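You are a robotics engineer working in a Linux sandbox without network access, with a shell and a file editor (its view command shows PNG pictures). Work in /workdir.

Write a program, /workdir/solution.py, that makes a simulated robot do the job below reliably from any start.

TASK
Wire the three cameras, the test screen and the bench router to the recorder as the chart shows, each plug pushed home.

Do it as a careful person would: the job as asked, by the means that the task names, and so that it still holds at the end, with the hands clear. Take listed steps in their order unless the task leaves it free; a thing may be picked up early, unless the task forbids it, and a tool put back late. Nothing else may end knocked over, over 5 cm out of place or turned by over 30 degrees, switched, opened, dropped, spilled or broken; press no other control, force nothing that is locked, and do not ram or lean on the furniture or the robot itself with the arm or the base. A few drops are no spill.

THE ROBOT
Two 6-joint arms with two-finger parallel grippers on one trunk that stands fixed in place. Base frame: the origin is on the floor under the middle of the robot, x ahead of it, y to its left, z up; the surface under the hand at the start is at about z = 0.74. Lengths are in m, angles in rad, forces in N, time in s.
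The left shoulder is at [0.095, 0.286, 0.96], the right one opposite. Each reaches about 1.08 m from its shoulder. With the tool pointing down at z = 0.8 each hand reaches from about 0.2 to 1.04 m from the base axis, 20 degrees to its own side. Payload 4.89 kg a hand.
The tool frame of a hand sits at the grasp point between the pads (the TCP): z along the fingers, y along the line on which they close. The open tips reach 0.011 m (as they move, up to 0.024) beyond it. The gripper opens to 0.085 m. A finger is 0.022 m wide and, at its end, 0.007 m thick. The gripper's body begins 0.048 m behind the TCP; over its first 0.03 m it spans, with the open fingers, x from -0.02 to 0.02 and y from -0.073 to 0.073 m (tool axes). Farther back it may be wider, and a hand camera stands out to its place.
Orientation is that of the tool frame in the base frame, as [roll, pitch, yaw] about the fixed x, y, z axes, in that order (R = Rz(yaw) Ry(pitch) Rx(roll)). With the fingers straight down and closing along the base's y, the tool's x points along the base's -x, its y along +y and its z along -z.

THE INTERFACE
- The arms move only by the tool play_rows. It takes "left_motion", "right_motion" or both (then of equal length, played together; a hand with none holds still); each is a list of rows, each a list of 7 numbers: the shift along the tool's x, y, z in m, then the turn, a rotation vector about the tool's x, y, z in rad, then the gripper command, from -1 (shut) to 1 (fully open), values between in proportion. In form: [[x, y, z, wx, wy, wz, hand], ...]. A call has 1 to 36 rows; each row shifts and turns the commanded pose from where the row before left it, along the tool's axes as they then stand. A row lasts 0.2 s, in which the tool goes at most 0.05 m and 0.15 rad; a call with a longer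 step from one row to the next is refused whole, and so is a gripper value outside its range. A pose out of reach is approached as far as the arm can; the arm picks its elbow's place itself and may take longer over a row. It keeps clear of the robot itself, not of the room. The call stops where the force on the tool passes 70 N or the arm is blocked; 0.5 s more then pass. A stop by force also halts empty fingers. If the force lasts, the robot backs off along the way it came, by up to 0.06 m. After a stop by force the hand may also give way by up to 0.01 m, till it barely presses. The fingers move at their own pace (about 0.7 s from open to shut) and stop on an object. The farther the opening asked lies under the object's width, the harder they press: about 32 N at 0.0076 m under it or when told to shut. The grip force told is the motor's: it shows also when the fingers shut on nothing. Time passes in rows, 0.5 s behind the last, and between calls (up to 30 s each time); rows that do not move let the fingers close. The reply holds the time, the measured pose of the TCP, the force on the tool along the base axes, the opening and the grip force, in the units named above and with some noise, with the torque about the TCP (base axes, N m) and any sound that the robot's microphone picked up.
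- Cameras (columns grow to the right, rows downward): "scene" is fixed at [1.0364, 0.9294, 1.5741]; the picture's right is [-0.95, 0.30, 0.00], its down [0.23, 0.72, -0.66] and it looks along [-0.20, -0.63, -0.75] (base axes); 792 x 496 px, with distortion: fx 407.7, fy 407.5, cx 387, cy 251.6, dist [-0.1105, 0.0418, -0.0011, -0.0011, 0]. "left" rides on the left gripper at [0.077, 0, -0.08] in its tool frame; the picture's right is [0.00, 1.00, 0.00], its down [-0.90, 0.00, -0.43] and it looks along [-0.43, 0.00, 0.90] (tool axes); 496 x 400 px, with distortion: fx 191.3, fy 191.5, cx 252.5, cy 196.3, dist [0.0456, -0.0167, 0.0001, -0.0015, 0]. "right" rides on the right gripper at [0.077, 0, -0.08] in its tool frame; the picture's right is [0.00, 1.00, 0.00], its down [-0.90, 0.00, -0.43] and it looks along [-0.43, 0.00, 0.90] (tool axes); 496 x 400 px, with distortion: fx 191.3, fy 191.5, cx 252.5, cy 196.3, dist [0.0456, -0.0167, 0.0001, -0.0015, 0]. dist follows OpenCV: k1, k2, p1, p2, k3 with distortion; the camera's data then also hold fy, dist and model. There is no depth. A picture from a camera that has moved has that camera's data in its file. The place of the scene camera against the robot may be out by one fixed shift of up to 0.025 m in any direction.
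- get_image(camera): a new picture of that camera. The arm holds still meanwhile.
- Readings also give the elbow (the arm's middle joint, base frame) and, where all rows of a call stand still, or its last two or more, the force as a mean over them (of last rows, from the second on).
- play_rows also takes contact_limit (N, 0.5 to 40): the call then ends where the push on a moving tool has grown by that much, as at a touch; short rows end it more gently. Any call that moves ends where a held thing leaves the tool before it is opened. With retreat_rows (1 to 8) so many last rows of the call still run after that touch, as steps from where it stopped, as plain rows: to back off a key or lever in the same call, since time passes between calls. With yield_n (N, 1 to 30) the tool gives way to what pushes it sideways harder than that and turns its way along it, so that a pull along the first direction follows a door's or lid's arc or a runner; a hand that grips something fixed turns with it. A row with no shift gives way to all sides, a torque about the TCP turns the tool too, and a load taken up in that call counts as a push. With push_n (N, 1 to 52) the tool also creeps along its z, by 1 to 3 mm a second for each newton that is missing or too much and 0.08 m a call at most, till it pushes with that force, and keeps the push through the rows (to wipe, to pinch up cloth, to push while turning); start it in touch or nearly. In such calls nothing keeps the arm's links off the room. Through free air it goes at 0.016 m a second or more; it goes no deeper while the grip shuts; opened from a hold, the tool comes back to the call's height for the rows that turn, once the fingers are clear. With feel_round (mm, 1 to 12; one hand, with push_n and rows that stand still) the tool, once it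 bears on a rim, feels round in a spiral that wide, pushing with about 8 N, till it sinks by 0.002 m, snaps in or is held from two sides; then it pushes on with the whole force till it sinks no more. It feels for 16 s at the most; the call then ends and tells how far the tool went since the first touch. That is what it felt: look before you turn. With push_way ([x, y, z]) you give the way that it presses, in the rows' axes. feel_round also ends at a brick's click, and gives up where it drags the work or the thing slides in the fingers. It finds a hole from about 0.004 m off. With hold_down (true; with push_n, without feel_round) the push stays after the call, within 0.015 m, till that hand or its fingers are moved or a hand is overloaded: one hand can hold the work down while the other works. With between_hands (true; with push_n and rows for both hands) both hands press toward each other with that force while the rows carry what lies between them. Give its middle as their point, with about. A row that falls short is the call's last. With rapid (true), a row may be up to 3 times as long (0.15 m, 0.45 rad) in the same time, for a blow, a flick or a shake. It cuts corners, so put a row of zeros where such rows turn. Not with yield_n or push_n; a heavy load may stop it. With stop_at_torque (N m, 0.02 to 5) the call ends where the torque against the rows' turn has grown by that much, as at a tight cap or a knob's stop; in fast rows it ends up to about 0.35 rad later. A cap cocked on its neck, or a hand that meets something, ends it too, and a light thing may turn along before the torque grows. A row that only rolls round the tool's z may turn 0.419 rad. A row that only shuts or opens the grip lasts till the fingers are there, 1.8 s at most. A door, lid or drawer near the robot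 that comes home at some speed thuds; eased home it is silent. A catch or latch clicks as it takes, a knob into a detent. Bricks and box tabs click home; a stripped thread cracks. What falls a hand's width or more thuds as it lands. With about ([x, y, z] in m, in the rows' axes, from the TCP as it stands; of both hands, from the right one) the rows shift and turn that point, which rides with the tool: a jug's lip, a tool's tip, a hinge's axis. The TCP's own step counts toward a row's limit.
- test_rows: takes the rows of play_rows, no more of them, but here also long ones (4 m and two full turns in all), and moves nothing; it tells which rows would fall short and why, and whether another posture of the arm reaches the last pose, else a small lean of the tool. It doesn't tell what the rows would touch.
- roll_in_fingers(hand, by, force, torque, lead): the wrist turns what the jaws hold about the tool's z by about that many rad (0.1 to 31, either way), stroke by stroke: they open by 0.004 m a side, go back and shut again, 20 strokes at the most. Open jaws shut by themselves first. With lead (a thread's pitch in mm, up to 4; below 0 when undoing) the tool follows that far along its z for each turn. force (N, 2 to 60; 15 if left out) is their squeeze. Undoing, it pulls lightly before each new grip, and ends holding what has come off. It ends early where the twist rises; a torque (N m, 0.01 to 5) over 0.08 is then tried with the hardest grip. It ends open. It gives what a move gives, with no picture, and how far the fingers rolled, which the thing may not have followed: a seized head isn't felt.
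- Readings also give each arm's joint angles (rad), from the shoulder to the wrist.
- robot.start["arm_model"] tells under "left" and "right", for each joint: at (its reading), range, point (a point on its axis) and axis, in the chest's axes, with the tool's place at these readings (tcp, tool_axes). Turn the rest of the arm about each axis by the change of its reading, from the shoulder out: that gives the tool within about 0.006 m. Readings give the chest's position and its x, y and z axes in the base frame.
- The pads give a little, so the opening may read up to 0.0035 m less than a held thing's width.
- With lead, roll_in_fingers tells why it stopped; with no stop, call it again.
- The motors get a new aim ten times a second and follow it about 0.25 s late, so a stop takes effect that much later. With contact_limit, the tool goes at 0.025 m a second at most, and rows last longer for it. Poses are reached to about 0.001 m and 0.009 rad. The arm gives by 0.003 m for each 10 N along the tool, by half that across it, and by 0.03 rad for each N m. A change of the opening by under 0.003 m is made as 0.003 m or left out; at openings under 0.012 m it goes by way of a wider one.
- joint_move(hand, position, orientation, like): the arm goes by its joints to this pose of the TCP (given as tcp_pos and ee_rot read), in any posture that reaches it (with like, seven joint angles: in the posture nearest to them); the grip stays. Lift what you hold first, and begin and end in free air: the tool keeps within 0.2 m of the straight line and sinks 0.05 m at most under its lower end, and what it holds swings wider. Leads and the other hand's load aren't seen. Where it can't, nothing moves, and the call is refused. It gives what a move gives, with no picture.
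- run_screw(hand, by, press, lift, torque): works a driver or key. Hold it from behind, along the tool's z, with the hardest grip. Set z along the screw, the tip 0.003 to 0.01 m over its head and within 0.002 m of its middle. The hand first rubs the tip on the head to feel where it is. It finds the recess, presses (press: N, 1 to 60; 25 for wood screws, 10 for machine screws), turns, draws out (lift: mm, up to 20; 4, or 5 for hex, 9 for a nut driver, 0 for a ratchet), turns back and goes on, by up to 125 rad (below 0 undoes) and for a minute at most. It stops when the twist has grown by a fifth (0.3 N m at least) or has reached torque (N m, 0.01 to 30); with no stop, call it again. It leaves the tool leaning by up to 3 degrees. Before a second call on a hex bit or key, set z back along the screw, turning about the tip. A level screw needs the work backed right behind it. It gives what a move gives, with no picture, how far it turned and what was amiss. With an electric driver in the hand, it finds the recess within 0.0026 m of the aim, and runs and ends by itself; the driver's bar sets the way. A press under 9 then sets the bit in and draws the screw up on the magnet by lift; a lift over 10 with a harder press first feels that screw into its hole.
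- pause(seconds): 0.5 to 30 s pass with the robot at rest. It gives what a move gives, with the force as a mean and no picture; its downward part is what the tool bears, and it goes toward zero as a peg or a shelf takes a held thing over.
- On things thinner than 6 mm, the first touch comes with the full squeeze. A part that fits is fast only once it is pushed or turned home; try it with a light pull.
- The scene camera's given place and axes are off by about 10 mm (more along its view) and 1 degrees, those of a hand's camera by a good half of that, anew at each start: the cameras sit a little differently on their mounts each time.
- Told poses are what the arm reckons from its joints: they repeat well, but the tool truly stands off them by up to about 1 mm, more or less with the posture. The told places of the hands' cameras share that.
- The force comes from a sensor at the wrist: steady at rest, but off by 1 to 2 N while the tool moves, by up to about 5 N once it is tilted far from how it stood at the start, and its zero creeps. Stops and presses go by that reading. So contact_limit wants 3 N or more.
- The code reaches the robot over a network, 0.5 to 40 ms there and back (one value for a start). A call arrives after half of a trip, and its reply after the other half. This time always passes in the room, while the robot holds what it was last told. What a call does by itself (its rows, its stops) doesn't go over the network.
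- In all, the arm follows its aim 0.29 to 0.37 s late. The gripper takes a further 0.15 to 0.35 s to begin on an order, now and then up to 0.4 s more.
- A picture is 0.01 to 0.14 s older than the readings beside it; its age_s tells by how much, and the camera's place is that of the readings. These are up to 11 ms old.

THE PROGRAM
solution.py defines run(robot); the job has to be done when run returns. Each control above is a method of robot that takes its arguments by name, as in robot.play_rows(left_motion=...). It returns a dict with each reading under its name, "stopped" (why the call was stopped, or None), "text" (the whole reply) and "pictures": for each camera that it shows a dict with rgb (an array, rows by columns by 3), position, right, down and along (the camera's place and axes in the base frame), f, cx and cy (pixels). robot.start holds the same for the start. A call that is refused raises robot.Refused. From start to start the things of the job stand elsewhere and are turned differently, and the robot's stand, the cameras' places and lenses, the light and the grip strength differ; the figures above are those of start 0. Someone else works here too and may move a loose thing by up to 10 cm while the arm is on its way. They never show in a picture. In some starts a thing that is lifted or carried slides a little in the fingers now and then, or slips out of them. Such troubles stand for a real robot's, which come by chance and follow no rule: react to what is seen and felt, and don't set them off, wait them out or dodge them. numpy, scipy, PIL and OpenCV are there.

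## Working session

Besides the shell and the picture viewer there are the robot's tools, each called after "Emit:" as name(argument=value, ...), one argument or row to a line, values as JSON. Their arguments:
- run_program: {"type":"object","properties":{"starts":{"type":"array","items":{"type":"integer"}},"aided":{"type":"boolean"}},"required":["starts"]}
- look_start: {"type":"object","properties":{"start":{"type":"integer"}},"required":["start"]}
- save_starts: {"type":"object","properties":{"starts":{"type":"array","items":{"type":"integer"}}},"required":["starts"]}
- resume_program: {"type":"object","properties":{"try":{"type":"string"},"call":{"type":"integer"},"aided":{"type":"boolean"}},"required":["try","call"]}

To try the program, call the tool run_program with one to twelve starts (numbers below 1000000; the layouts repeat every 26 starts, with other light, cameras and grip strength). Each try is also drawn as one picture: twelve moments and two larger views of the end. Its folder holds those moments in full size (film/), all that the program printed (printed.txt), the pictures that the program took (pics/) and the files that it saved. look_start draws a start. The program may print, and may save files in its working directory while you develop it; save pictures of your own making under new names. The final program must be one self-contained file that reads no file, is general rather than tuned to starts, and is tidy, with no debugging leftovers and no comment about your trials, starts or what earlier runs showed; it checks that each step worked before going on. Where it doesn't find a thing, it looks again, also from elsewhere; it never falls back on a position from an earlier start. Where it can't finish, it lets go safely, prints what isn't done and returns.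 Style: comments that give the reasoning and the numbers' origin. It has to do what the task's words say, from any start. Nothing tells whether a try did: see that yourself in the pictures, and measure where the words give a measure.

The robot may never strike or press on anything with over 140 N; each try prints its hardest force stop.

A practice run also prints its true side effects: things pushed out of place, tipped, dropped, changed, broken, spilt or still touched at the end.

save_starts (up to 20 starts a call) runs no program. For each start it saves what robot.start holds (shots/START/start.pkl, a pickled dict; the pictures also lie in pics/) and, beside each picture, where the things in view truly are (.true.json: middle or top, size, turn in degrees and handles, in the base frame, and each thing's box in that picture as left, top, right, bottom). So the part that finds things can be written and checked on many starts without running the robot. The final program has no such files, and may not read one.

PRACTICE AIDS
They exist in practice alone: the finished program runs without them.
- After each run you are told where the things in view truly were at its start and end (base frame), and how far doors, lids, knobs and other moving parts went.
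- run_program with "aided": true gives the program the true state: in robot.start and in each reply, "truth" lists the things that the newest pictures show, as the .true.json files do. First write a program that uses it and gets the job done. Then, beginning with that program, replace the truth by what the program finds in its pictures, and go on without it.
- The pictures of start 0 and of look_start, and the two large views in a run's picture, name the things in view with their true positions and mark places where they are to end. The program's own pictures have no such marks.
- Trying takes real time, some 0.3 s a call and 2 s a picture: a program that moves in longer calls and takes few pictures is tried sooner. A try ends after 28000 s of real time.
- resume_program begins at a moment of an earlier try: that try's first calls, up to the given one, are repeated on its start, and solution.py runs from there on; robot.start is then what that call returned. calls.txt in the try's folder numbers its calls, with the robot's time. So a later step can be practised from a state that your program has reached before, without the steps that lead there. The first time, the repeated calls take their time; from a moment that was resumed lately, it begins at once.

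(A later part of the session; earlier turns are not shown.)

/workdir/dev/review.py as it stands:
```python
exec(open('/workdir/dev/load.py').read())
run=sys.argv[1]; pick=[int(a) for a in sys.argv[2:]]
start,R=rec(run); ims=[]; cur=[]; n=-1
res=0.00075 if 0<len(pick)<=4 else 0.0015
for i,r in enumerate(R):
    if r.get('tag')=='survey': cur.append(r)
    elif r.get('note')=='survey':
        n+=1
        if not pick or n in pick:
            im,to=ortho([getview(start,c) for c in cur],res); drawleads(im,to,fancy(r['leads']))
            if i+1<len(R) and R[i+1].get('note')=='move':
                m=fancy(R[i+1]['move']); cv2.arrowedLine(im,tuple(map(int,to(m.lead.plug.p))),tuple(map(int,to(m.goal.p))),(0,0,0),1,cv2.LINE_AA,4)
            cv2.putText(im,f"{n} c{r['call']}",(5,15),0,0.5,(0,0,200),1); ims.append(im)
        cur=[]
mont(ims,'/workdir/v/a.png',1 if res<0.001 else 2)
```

Emit:
run_program(
  starts=[1,24,2,3,4,5,6,7],
  aided=true,
)

```text
start 1: the program ran to its end; ended at 1035 s after 601 calls; force stops 0; side effects: none; picture: runs/011_start1/film.png
truly, at the start (base frame, m): yellow video lead middle [0.832, 0.601, 0.743]; yellow video plug middle [0.96, 0.754, 0.746], turned -40.0 degrees; yellow video plug middle [0.703, 0.448, 0.746], turned 140.0 degrees; yellow video lead middle [0.88, 0.498, 0.743]; yellow video plug middle [1.008, 0.651, 0.746], turned -40.0 degrees; yellow video plug middle [0.75, 0.347, 0.747], turned 137.0 degrees; yellow video lead middle [0.798, 0.403, 0.744]; yellow video plug middle [0.933, 0.55, 0.747], turned -43.0 degrees; yellow video plug middle [0.663, 0.255, 0.746], turned 137.0 degrees; black screen lead middle [0.489, 0.169, 0.743]; black screen plug middle [0.637, 0.303, 0.746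], turned -48.0 degrees; black screen plug middle [0.341, 0.035, 0.746], turned 132.0 degrees; blue network lead middle [0.455, 0.235, 0.743]; blue network plug middle [0.611, 0.364, 0.746], turned -50.0 degrees; blue network plug middle [0.3, 0.105, 0.746], turned 130.0 degrees
truly, at the end (base frame, m): yellow video lead middle [0.78, 0.464, 0.759]; yellow video plug middle [0.922, 0.485, 0.78], turned -135.0 degrees; yellow video plug middle [0.752, 0.314, 0.78], turned -135.0 degrees; yellow video lead middle [0.772, 0.483, 0.76]; yellow video plug middle [0.866, 0.428, 0.78], turned -135.0 degrees; yellow video plug middle [0.811, 0.374, 0.78], turned -135.0 degrees; yellow video lead middle [0.827, 0.498, 0.768]; yellow video plug middle [0.979, 0.541, 0.78], turned 132.0 degrees; yellow video plug middle [0.782, 0.344, 0.78], turned -76.0 degrees; black screen lead middle [0.594, 0.298, 0.76]; black screen plug middle [0.714, 0.276, 0.78], turned -135.0 degrees; black screen plug middle [0.601, 0.163, 0.78], turned -135.0 degrees; blue network lead middle [0.539, 0.226, 0.759]; blue network plug middle [0.679, 0.237, 0.78], turned -135.0 degrees; blue network plug middle [0.518, 0.076, 0.78], turned -135.0 degrees; sample lamp middle [1.298, 0.598, 0.888], turned -135.0 degrees
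All ten plugs are home.

start 24: the program ran to its end; ended at 2725 s after 1399 calls; force stops 0; side effects: none; picture: runs/011_start24/film.png
truly, at the start (base frame, m): yellow video lead middle [0.934, 0.564, 0.744]; yellow video plug middle [1.09, 0.69, 0.746], turned -52.0 degrees; yellow video plug middle [0.772, 0.449, 0.746], turned 125.0 degrees; yellow video lead middle [0.882, 0.543, 0.743]; yellow video plug middle [0.999, 0.704, 0.746], turned -37.0 degrees; yellow video plug middle [0.763, 0.384, 0.746], turned 140.0 degrees; yellow video lead middle [0.735, 0.267, 0.743]; yellow video plug middle [0.875, 0.404, 0.746], turned -49.0 degrees; yellow video plug middle [0.581, 0.15, 0.746], turned 117.0 degrees; black screen lead middle [0.648, 0.165, 0.745]; black screen plug middle [0.781, 0.312, 0.746], turned -40.0 degrees; black screen plug middle [0.504, 0.03, 0.746], turned 131.0 degrees; blue network lead middle [0.517, 0.2, 0.743]; blue network plug middle [0.658, 0.346, 0.746], turned -44.0 degrees; blue network plug middle [0.377, 0.054, 0.746], turned 136.0 degrees; caddy leaflet middle [0.828, -0.199, 0.873], turned 45.0 degrees
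truly, at the end (base frame, m): yellow video lead middle [0.814, 0.431, 0.764]; yellow video plug middle [0.958, 0.449, 0.78], turned -135.0 degrees; yellow video plug middle [0.787, 0.279, 0.78], turned -135.0 degrees; yellow video lead middle [0.81, 0.449, 0.76]; yellow video plug middle [0.901, 0.393, 0.78], turned -135.0 degrees; yellow video plug middle [0.847, 0.338, 0.78], turned -135.0 degrees; yellow video lead middle [0.867, 0.462, 0.76]; yellow video plug middle [1.014, 0.506, 0.78], turned -135.0 degrees; yellow video plug middle [0.817, 0.309, 0.78], turned -136.0 degrees; black screen lead middle [0.616, 0.246, 0.763]; black screen plug middle [0.749, 0.241, 0.78], turned 45.0 degrees; black screen plug middle [0.636, 0.128, 0.78], turned 45.0 degrees; blue network lead middle [0.572, 0.192, 0.764]; blue network plug middle [0.714, 0.202, 0.78], turned -134.0 degrees; blue network plug middle [0.553, 0.041, 0.78], turned -135.0 degrees; sample lamp middle [1.333, 0.562, 0.888], turned -135.0 degrees
All ten plugs are home.

start 2: the program ran to its end; ended at 970 s after 574 calls; force stops 0; side effects: none; picture: runs/011_start2/film.png
truly, at the start (base frame, m): yellow video lead middle [0.682, 0.555, 0.743]; yellow video plug middle [0.827, 0.692, 0.746], turned -47.0 degrees; yellow video plug middle [0.536, 0.418, 0.746], turned 133.0 degrees; yellow video lead middle [0.853, 0.493, 0.743]; yellow video plug middle [1.005, 0.623, 0.746], turned -49.0 degrees; yellow video plug middle [0.701, 0.363, 0.746], turned 131.0 degrees; yellow video lead middle [0.706, 0.424, 0.743]; yellow video plug middle [0.841, 0.571, 0.746], turned -42.0 degrees; yellow video plug middle [0.571, 0.277, 0.746], turned 138.0 degrees; black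 screen lead middle [0.471, 0.212, 0.743]; black screen plug middle [0.601, 0.364, 0.746], turned -41.0 degrees; black screen plug middle [0.341, 0.061, 0.746], turned 139.0 degrees; blue network lead middle [0.443, 0.288, 0.743]; blue network plug middle [0.592, 0.424, 0.746], turned -48.0 degrees; blue network plug middle [0.293, 0.151, 0.746], turned 132.0 degrees
truly, at the end (base frame, m): yellow video lead middle [0.742, 0.502, 0.766]; yellow video plug middle [0.887, 0.52, 0.78], turned -135.0 degrees; yellow video plug middle [0.717, 0.35, 0.779], turned -136.0 degrees; yellow video lead middle [0.793, 0.535, 0.765]; yellow video plug middle [0.944, 0.577, 0.78], turned -135.0 degrees; yellow video plug middle [0.746, 0.38, 0.78], turned -136.0 degrees; yellow video lead middle [0.741, 0.521, 0.758]; yellow video plug middle [0.83, 0.464, 0.78], turned -135.0 degrees; yellow video plug middle [0.776, 0.409, 0.78], turned -135.0 degrees; black screen lead middle [0.559, 0.333, 0.76]; black screen plug middle [0.678, 0.312, 0.78], turned -135.0 degrees; black screen plug middle [0.565, 0.199, 0.78], turned -135.0 degrees; blue network lead middle [0.502, 0.263, 0.764]; blue network plug middle [0.643, 0.273, 0.78], turned -134.0 degrees; blue network plug middle [0.483, 0.112, 0.78], turned -135.0 degrees; sample lamp middle [1.262, 0.633, 0.888], turned -135.0 degrees
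All ten plugs are home.

start 3: the program ran to its end; ended at 1072 s after 608 calls; force stops 0; side effects: none; picture: runs/011_start3/film.png
truly, at the start (base frame, m): yellow video lead middle [0.912, 0.602, 0.744]; yellow video plug middle [1.074, 0.713, 0.746], turned -64.0 degrees; yellow video plug middle [0.753, 0.485, 0.747], turned 123.0 degrees; yellow video lead middle [0.835, 0.541, 0.744]; yellow video plug middle [1.001, 0.65, 0.747], turned -60.0 degrees; yellow video plug middle [0.672, 0.426, 0.746], turned 123.0 degrees; yellow video lead middle [0.705, 0.295, 0.743]; yellow video plug middle [0.848, 0.434, 0.746], turned -46.0 degrees; yellow video plug middle [0.561, 0.157, 0.746], turned 134.0 degrees; black screen lead middle [0.521, 0.204, 0.743]; black screen plug middle [0.642, 0.362, 0.746], turned -38.0 degrees; black screen plug middle [0.399, 0.046, 0.746], turned 142.0 degrees; blue network lead middle [0.436, 0.223, 0.743]; blue network plug middle [0.582, 0.364, 0.746], turned -46.0 degrees; blue network plug middle [0.291, 0.082, 0.746], turned 134.0 degrees
truly, at the end (base frame, m): yellow video lead middle [0.78, 0.466, 0.763]; yellow video plug middle [0.923, 0.485, 0.78], turned -135.0 degrees; yellow video lead middle [0.785, 0.489, 0.76]; yellow video plug middle [0.866, 0.428, 0.78], turned -136.0 degrees; yellow video plug middle [0.811, 0.374, 0.78], turned -135.0 degrees; yellow video lead middle [0.827, 0.499, 0.767]; yellow video plug middle [0.979, 0.541, 0.78], turned -135.0 degrees; yellow video plug middle [0.782, 0.344, 0.78], turned -135.0 degrees; black screen lead middle [0.594, 0.298, 0.76]; black screen plug middle [0.601, 0.163, 0.779], turned -135.0 degrees; blue network lead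 middle [0.537, 0.227, 0.763]; blue network plug middle [0.679, 0.237, 0.78], turned -133.0 degrees; blue network plug middle [0.518, 0.076, 0.78], turned -135.0 degrees; sample lamp middle [1.298, 0.598, 0.888], turned -135.0 degrees; wiring chart middle [1.091, 0.252, 0.873], turned -137.0 degrees; wooden bulb rest middle [1.206, 0.866, 0.749], turned -135.0 degrees
All ten plugs are home.

start 4: the program ran to its end; ended at 1037 s after 603 calls; force stops 0; side effects: none; picture: runs/011_start4/film.png
truly, at the start (base frame, m): yellow video lead middle [0.795, 0.477, 0.743]; yellow video plug middle [0.916, 0.636, 0.746], turned -37.0 degrees; yellow video plug middle [0.674, 0.317, 0.746], turned 141.0 degrees; yellow video lead middle [0.885, 0.489, 0.744]; yellow video plug middle [1.055, 0.592, 0.746], turned -58.0 degrees; yellow video plug middle [0.703, 0.418, 0.747], turned 98.0 degrees; yellow video lead middle [0.729, 0.286, 0.743]; yellow video plug middle [0.871, 0.426, 0.746], turned -44.0 degrees; yellow video plug middle [0.585, 0.149, 0.746], turned 134.0 degrees; black screen lead middle [0.629, 0.167, 0.745]; black screen plug middle [0.768, 0.308, 0.746], turned -47.0 degrees; black screen plug middle [0.485, 0.032, 0.746], turned 130.0 degrees; blue network lead middle [0.504, 0.212, 0.743]; blue network plug middle [0.642, 0.36, 0.746], turned -43.0 degrees; blue network plug middle [0.366, 0.063, 0.746], turned 137.0 degrees; caddy leaflet middle [0.828, -0.199, 0.873], turned 45.0 degrees
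truly, at the end (base frame, m): yellow video lead middle [0.863, 0.462, 0.76]; yellow video plug middle [1.014, 0.506, 0.78], turned -134.0 degrees; yellow video plug middle [0.817, 0.309, 0.78], turned -135.0 degrees; yellow video lead middle [0.815, 0.43, 0.761]; yellow video plug middle [0.958, 0.449, 0.779], turned -135.0 degrees; yellow video plug middle [0.788, 0.279, 0.78], turned -136.0 degrees; yellow video lead middle [0.808, 0.449, 0.76]; yellow video plug middle [0.901, 0.393, 0.779], turned -135.0 degrees; yellow video plug middle [0.846, 0.338, 0.779], turned -134.0 degrees; black screen lead middle [0.629, 0.262, 0.76]; black screen plug middle [0.749, 0.241, 0.78], turned -135.0 degrees; black screen plug middle [0.636, 0.128, 0.78], turned -135.0 degrees; blue network lead middle [0.573, 0.192, 0.763]; blue network plug middle [0.715, 0.202, 0.78], turned -135.0 degrees; blue network plug middle [0.553, 0.041, 0.779], turned -135.0 degrees; sample lamp middle [1.333, 0.562, 0.888], turned -135.0 degrees
All ten plugs are home.

start 5: the program ran to its end; ended at 1062 s after 621 calls; force stops 0; side effects: none; picture: runs/011_start5/film.png
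truly, at the start (base frame, m): yellow video lead middle [0.774, 0.518, 0.743]; yellow video plug middle [0.906, 0.669, 0.746], turned -41.0 degrees; yellow video plug middle [0.643, 0.368, 0.746], turned 139.0 degrees; yellow video lead middle [0.882, 0.53, 0.743]; yellow video plug middle [0.992, 0.696, 0.746], turned -34.0 degrees; yellow video plug middle [0.765, 0.369, 0.746], turned 141.0 degrees; yellow video lead middle [0.684, 0.296, 0.743]; yellow video plug middle [0.812, 0.451, 0.746], turned -36.0 degrees; yellow video plug middle [0.55, 0.148, 0.746], turned 138.0 degrees; black screen lead middle [0.517, 0.175, 0.743]; black screen plug middle [0.66, 0.315, 0.746], turned -46.0 degrees; black screen plug middle [0.375, 0.036, 0.746], turned 134.0 degrees; blue network lead middle [0.484, 0.25, 0.743]; blue network plug middle [0.623, 0.397, 0.746], turned -43.0 degrees; blue network plug middle [0.345, 0.102, 0.746], turned 137.0 degrees; caddy leaflet middle [0.793, -0.164, 0.873], turned 45.0 degrees
truly, at the end (base frame, m): yellow video lead middle [0.78, 0.465, 0.76]; yellow video plug middle [0.923, 0.485, 0.78], turned -135.0 degrees; yellow video lead middle [0.828, 0.498, 0.765]; yellow video plug middle [0.979, 0.541, 0.78], turned -135.0 degrees; yellow video lead middle [0.772, 0.483, 0.76]; yellow video plug middle [0.866, 0.428, 0.78], turned -135.0 degrees; black screen lead middle [0.594, 0.298, 0.76]; black screen plug middle [0.714, 0.276, 0.78], turned -135.0 degrees; black screen plug middle [0.601, 0.163, 0.78], turned -135.0 degrees; blue network lead middle [0.538, 0.228, 0.765]; blue network plug middle [0.679, 0.237, 0.78], turned -135.0 degrees; blue network plug middle [0.518, 0.076, 0.781], turned -135.0 degrees; sample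 lamp middle [1.298, 0.598, 0.888], turned -135.0 degrees; small white bulb middle [1.206, 0.866, 0.772], turned -135.0 degrees; wooden bulb rest middle [1.206, 0.866, 0.749], turned -135.0 degrees; wiring chart middle [1.084, 0.203, 0.873], turned -135.0 degrees
All ten plugs are home.

start 6: the program ran to its end; ended at 1169 s after 657 calls; force stops 0; side effects: none; picture: runs/011_start6/film.png
truly, at the start (base frame, m): yellow video lead middle [0.93, 0.48, 0.745]; yellow video plug middle [1.011, 0.663, 0.746], turned -25.0 degrees; yellow video plug middle [0.855, 0.295, 0.747], turned 161.0 degrees; yellow video lead middle [0.872, 0.475, 0.743]; yellow video plug middle [1.03, 0.594, 0.746], turned -50.0 degrees; yellow video plug middle [0.716, 0.351, 0.746], turned 128.0 degrees; yellow video lead middle [0.833, 0.304, 0.743]; yellow video plug middle [0.987, 0.432, 0.746], turned -50.0 degrees; yellow video plug middle [0.68, 0.176, 0.746], turned 130.0 degrees; black screen lead middle [0.598, 0.118, 0.743]; black screen plug middle [0.737, 0.261, 0.746], turned -44.0 degrees; black screen plug middle [0.458, -0.024, 0.746], turned 136.0 degrees; blue network lead middle [0.511, 0.153, 0.743]; blue network plug middle [0.652, 0.298, 0.746], turned -44.0 degrees; blue network plug middle [0.369, 0.008, 0.746], turned 136.0 degrees; caddy leaflet middle [0.864, -0.234, 0.873], turned 45.0 degrees
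truly, at the end (base frame, m): yellow video lead middle [0.842, 0.412, 0.76]; yellow video lead middle [0.851, 0.394, 0.758]; yellow video plug middle [0.993, 0.414, 0.78], turned -135.0 degrees; yellow video lead middle [0.9, 0.427, 0.761]; yellow video plug middle [1.05, 0.471, 0.779], turned -135.0 degrees; black screen lead middle [0.665, 0.227, 0.76]; black screen plug middle [0.785, 0.206, 0.78], turned -135.0 degrees; black screen plug middle [0.671, 0.092, 0.78], turned -135.0 degrees; blue network lead middle [0.608, 0.157, 0.763]; blue network plug middle [0.75, 0.167, 0.78], turned -134.0 degrees; blue network plug middle [0.588, 0.006, 0.78], turned -135.0 degrees; sample lamp middle [1.368, 0.527, 0.888], turned -135.0 degrees; wiring chart middle [1.148, 0.191, 0.873], turned -141.0 degrees; wooden bulb rest middle [1.276, 0.795, 0.749], turned -135.0 degrees; yellow dimmer knob middle [1.351, 0.721, 0.746], turned -135.0 degrees
All ten plugs are home.

start 7: the program ran to its end; ended at 993 s after 577 calls; force stops 0; side effects: none; picture: runs/011_start7/film.png
truly, at the start (base frame, m): yellow video lead middle [0.847, 0.604, 0.743]; yellow video plug middle [0.983, 0.751, 0.746], turned -43.0 degrees; yellow video plug middle [0.711, 0.458, 0.746], turned 137.0 degrees; yellow video lead middle [0.898, 0.58, 0.743]; yellow video plug middle [1.041, 0.72, 0.746], turned -46.0 degrees; yellow video plug middle [0.755, 0.441, 0.746], turned 134.0 degrees; yellow video lead middle [0.77, 0.383, 0.743]; yellow video plug middle [0.897, 0.537, 0.746], turned -40.0 degrees; yellow video plug middle [0.642, 0.229, 0.746], turned 140.0 degrees; black screen lead middle [0.521, 0.161, 0.743]; black screen plug middle [0.63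, 0.328, 0.746], turned -33.0 degrees; black screen plug middle [0.413, -0.006, 0.746], turned 147.0 degrees; blue network lead middle [0.463, 0.233, 0.743]; blue network plug middle [0.597, 0.385, 0.746], turned -41.0 degrees; blue network plug middle [0.329, 0.081, 0.746], turned 139.0 degrees
truly, at the end (base frame, m): yellow video lead middle [0.828, 0.499, 0.765]; yellow video plug middle [0.979, 0.542, 0.78], turned -136.0 degrees; yellow video plug middle [0.782, 0.344, 0.78], turned -135.0 degrees; yellow video lead middle [0.774, 0.485, 0.76]; yellow video plug middle [0.866, 0.428, 0.78], turned -135.0 degrees; yellow video plug middle [0.811, 0.374, 0.78], turned -135.0 degrees; yellow video lead middle [0.781, 0.465, 0.758]; yellow video plug middle [0.922, 0.485, 0.78], turned -135.0 degrees; yellow video plug middle [0.752, 0.315, 0.78], turned -135.0 degrees; black screen lead middle [0.594, 0.298, 0.76]; black screen plug middle [0.714, 0.276, 0.78], turned -135.0 degrees; black screen plug middle [0.6, 0.163, 0.78], turned -135.0 degrees; blue network lead middle [0.538, 0.228, 0.763]; blue network plug middle [0.679, 0.237, 0.78], turned -134.0 degrees; blue network plug middle [0.518, 0.076, 0.779], turned -135.0 degrees; sample lamp middle [1.297, 0.598, 0.888], turned -135.0 degrees
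All ten plugs are home.
```

```bash
cd /workdir; cp solution.py /tmp/sol_011.py; cp -r src /tmp/src_011; ./lg.sh runs/011*; grep -h 'inspect' runs/011_start{1,24,4,6}/log.txt | cut -c11- | paste - - - - - ; grep -h chart runs/011*/log.txt | cut -c1-60 | paste - -
```

```text
011_start1 | 0 y188,-36>y108,-113 s | 1 y-235,-61>y-315,-141 s | 2 y-7,-76>CAM 1 | 3 k174,-88>SCREEN | 4 b550,-187>b470,-85 | 5 b98,-160>NET | 6 k445,-131>TEST SCREEN | 7 b494,-74>ROUTER | 8 y89,-113>CAM 2 | 9 y24,-144>CAM 3 | 10 y-324,-82>GATE | 11 y-238,-172>STAIRS | 12 y-296,-145>LOBBY
011_start2 | 0 y239,-66>CAM 1 | 1 k156,-107>SCREEN | 2 b121,-156>NET | 3 y85,-35>y85,-85 s | 4 y85,-85>CAM 2 | 5 y161,-191>CAM 3 | 6 y-279,-14>y-279,-141 c | 7 y-216,-84>GATE | 8 y-224,-187>STAIRS | 9 y-264,-143>LOBBY | 10 k445,-109>TEST SCREEN | 11 b459,-187>ROUTER feel
011_start24 | 0 y321,-69>y241,-85 s {9 9 6 39 9} {10 9 7 38 10} | 1 y-143,-49>y-273,-85 s {9 7 6 39 9} {9 7 8 55 10+29} | 2 b129,-154>NET {10 7 6 41 8+29} {9 8 7 41 7} | 3 y-27,-146>y13,-170 {7+20 5 5+20 43 7} {8 7+20 6+20 49 7} | 4 y27,-107>CAM 1 {7 7 6 43 7} {7 8 7 56 7} | 5 k459,-39>k459,-113 c c3.13 | 6 y120,-77>CAM 2 {7 7 6 37 7} {8 8 6 37 7} | 7 k84,-6>k84,-170 c | 8 k183,-31>k183,-170 c {8 7 7 65 8+23} {7 7 8 65 9} {8 6 7 66 8} | 9 k306,-460>k176,-170 c FAIL {8 8 7 65 8} {8 7 6 65 9} {8 7 7 66 8} | 10 k306,-460>k176,-170 c FAIL {7 7 6 65 8+23} {7 7 6 65 9} {8 7 5 65 8+19} | 11 k267,-431>k187,-170 c FAIL {7 7 6 65 8} {8 8 7 65 9} {8 7 7 65 8+19} | 12 k326,-472>k146,-141 c FAIL {7 7 6 65 8+24} {7 8 6 65 9} {9 8 6 66 9+20} | 13 k317,-467>k187,-170 c FAIL {8 7 5 65 9} {8 7 6 65 9} {8 7 7 66 8} | 14 k327,-472>k147,-141 c FAIL {8 7 7 65 9+24} {7 7 7 65 9} {8 7 7 66 8+22} | 15 k277,-439>k147,-141 c FAIL {8 7 7 65 8+22} {7 7 7 65 9} {8 8 7 65 8+24}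 | 16 k268,-432>k188,-170 c FAIL {7 7 7 65 8+22} {8 7 7 65 9} {8 7 7 66 8+20} | 17 k327,-472>k147,-141 c FAIL {7 8 6 65 9} {7 7 6 65 10} {9 8 7 65 8+23} | 18 k277,-439>k147,-141 c FAIL {8 7 7 65 8+20} {8 7 7 65 9} {8 7 7 65 9+21} | 19 k327,-472>k147,-141 c FAIL {8 8 5 65 8+24} {8 8 6 65 9} {8 7 6 66 8+22} | 20 k503,-109>k463,-85 | 21 k224,-95>k144,-141 c | 22 k515,-64>k475,-85 | 23 k96,-86>SCREEN | 24 k457,-91>TEST SCREEN | 25 b463,-161>ROUTER | 26 y16,-169>CAM 3 | 27 y-329,-159>GATE | 28 y-213,-142>STAIRS | 29 y-293,-86>LOBBY
011_start3 | 0 y-69,-32>y-309,-170 s | 1 y-37,-135>y3,-170 s {15+11 15 12+11 8 15+18} | 2 y61,-151>CAM 1 | 3 y73,-84>CAM 2 | 4 y12,-174>CAM 3 | 5 y-256,-119>y-176,-85 s | 6 y-156,-38>GATE | 7 b171,-171>NET feel | 8 k128,-127>SCREEN | 9 y-183,-78>STAIRS | 10 y-262,-177>LOBBY | 11 k447,-95>TEST SCREEN | 12 b468,-183>ROUTER
011_start4 | 0 y-79,-59>y-259,-141 s | 1 b131,-176>NET | 2 k74,-49>k114,-170 s | 3 y128,-85>CAM 1 | 4 y135,-122>CAM 2 {14+11 19+11 12 11 16+26} | 5 y49,-176>y129,-113 s touch@256 | 6 y130,-112>CAM 3 | 7 y-313,-136>GATE | 8 k107,-173>SCREEN | 9 y-242,-73>STAIRS | 10 y-264,-181>LOBBY | 11 k445,-72>TEST SCREEN feel | 12 b461,-173>ROUTER
011_start5 | 0 y-55,-69>y-295,-170 s touch@64 | 1 y36,-45>y36,-170 s {8+15 8 8+22 7 9+30} | 2 y86,-79>CAM 1 | 3 y39,-172>CAM 2 | 4 y123,-130>CAM 3 | 5 y-245,-155>y-245,-85 s | 6 k148,-81>SCREEN feel | 7 b118,-165>NET | 8 y-310,-176>GATE | 9 y-245,-87>STAIRS | 10 y-292,-126>LOBBY | 11 k444,-109>TEST SCREEN | 12 b462,-170>ROUTER feel
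011_start6 | 0 y-165,-33>y-345,-141 s {11+5 11 10+5 8 14} | 1 y39,-63>y79,-113 s {12+0 11+0 11 8 15} | 2 y84,-166>y44,-170 {10+1 12 9+1 7 15+17 MISPAIR} | 3 y59,-175>y99,-170 s | 4 y26,-37>CAM 1 | 5 k132,-88>SCREEN | 6 b169,-175>NET | 7 y79,-113>CAM 2 {16+2 11 10+2 12 11} | 8 y103,-171>CAM 3 | 9 y-286,-145>y-286,-85 s | 10 y-316,-181>GATE | 11 y-248,-128>STAIRS | 12 k445,-104>TEST SCREEN | 13 b457,-186>ROUTER | 14 y-286,-85>LOBBY
011_start7 | 0 y-8,-103>CAM 1 | 1 y-176,-70>y-256,-85 | 2 y11,-145>CAM 2 | 3 y137,-45>y57,-170 s {9+12 8 7+12 7 11} | 4 y60,-170>CAM 3 | 5 k160,-112>SCREEN | 6 b145,-174>NET | 7 y-329,-107>GATE | 8 y-250,-94>STAIRS | 9 y-276,-158>LOBBY | 10 k441,-79>TEST SCREEN | 11 b462,-167>ROUTER
CAM 3 0.89 [-0.1 -0.2  0.4]	CAM 2 0.96 [-0.3 -0.3  0.7]	STAIRS 0.92 [-0.7  0.2 -1.3]	CAM 1 0.89 [0.4 0.5 0.5]	NET 0.81 [-0.5  1.3 -0.1]
ROUTER 0.83 [ 0.   0.9 -0.8]	SCREEN 0.74 [-0.1  0.2 -0.1]	GATE 0.89 [ 0.2 -0.6  0.7]	LOBBY 0.86 [-1.5  0.8 -2.2]	TEST SCREEN 0.95 [-0.1  0.6 -0.4]
STAIRS 0.93 [-0.2  0.1  0.5]	ROUTER 0.83 [ 0.4  0.8 -0.8]	TEST SCREEN 0.91 [-0.   0.3 -0.4]	SCREEN 0.78 [-0.   0.2 -0.2]	CAM 2 0.92 [-0.3  0.1  0.9]
CAM 1 0.86 [0.2 1.3 0.1]	LOBBY 0.97 [-0.  -0.1 -0.1]	CAM 3 0.9 [-0.2  0.2  0.1]	GATE 0.97 [-0.1 -0.7  0.3]	NET 0.76 [-0.1  1.1 -0.3]
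TEST SCREEN 0.89 [0.2 0.1 0.9]	SCREEN 0.74 [-0.4  0.2  0.8]	CAM 1 0.74 [ 0.6 -0.1  0.3]	GATE 0.9 [ 0.4 -0.1  0.6]	CAM 2 0.87 [-0.2 -0.2  1.2]
ROUTER 0.79 [ 0.5  0.1 -0.4]	LOBBY 0.77 [-0.7  0.6 -1.6]	CAM 3 0.9 [-0.6  1.1  1.4]	STAIRS 0.85 [-0.  -0.3  0.3]	NET 0.79 [-0.6  0.7  0.7]
CAM 1 0.83 [0.3 1.9 0.7]	ROUTER 0.76 [ 0.3 -0.8 -0.5]	CAM 3 0.89 [-0.4  0.2  0.5]	LOBBY 0.83 [-1.1  0.6 -1.6]	STAIRS 0.91 [-0.1 -0.2  0.4]
NET 0.77 [-0.4  1.1  0.4]	TEST SCREEN 0.84 [-0.2  0.6 -0.3]	GATE 0.92 [-0.1 -0.7  1.2]	SCREEN 0.74 [-0.4  0.4  0.2]	CAM 2 0.91 [-0.3  0.5  1. ]
chart (1, 2, 0) 0.32805758714675903 [0.9155 0.89   0.8441]	chart (1, 2, 0) 0.6746047139167786 [0.9284 0.8499 0.8226]
chart (1, 2, 0) 0.3755871057510376 [0.8915 0.8394 0.7301]	chart (1, 2, 0) 0.7631663084030151 [0.8763 0.7877 0.6974]
chart (1, 2, 0) 0.3548485040664673 [0.9169 0.8716 0.7803]	chart (1, 2, 0) 0.7379093170166016 [0.8975 0.8552 0.7521]
chart (1, 2, 0) 0.35046815872192383 [0.9363 0.873  0.8295]	chart (1, 2, 0) 0.6842846870422363 [0.9124 0.8589 0.8008]
chart (1, 2, 0) 0.2242012619972229 [0.8168 0.7915 0.8391]	chart (1, 2, 0) 0.5135360956192017 [0.8979 0.8716 0.8884]
chart (1, 2, 0) 0.3790711760520935 [0.915  0.8765 0.8325]	chart (1, 2, 0) 0.7710908055305481 [0.9045 0.8455 0.8046]
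chart (1, 2, 0) 0.35910457372665405 [0.9304 0.8682 0.7285]	chart (1, 2, 0) 0.7142229676246643 [0.9099 0.8333 0.7365]
chart (1, 2, 0) 0.37348484992980957 [0.8929 0.8548 0.7126]	chart (1, 2, 0) 0.778965950012207 [0.8822 0.8285 0.7196]
```

```bash
cd /workdir; python dev/review.py 011_start24 1 5 6 7 8 9 21 23
```

```text
(no output)
```

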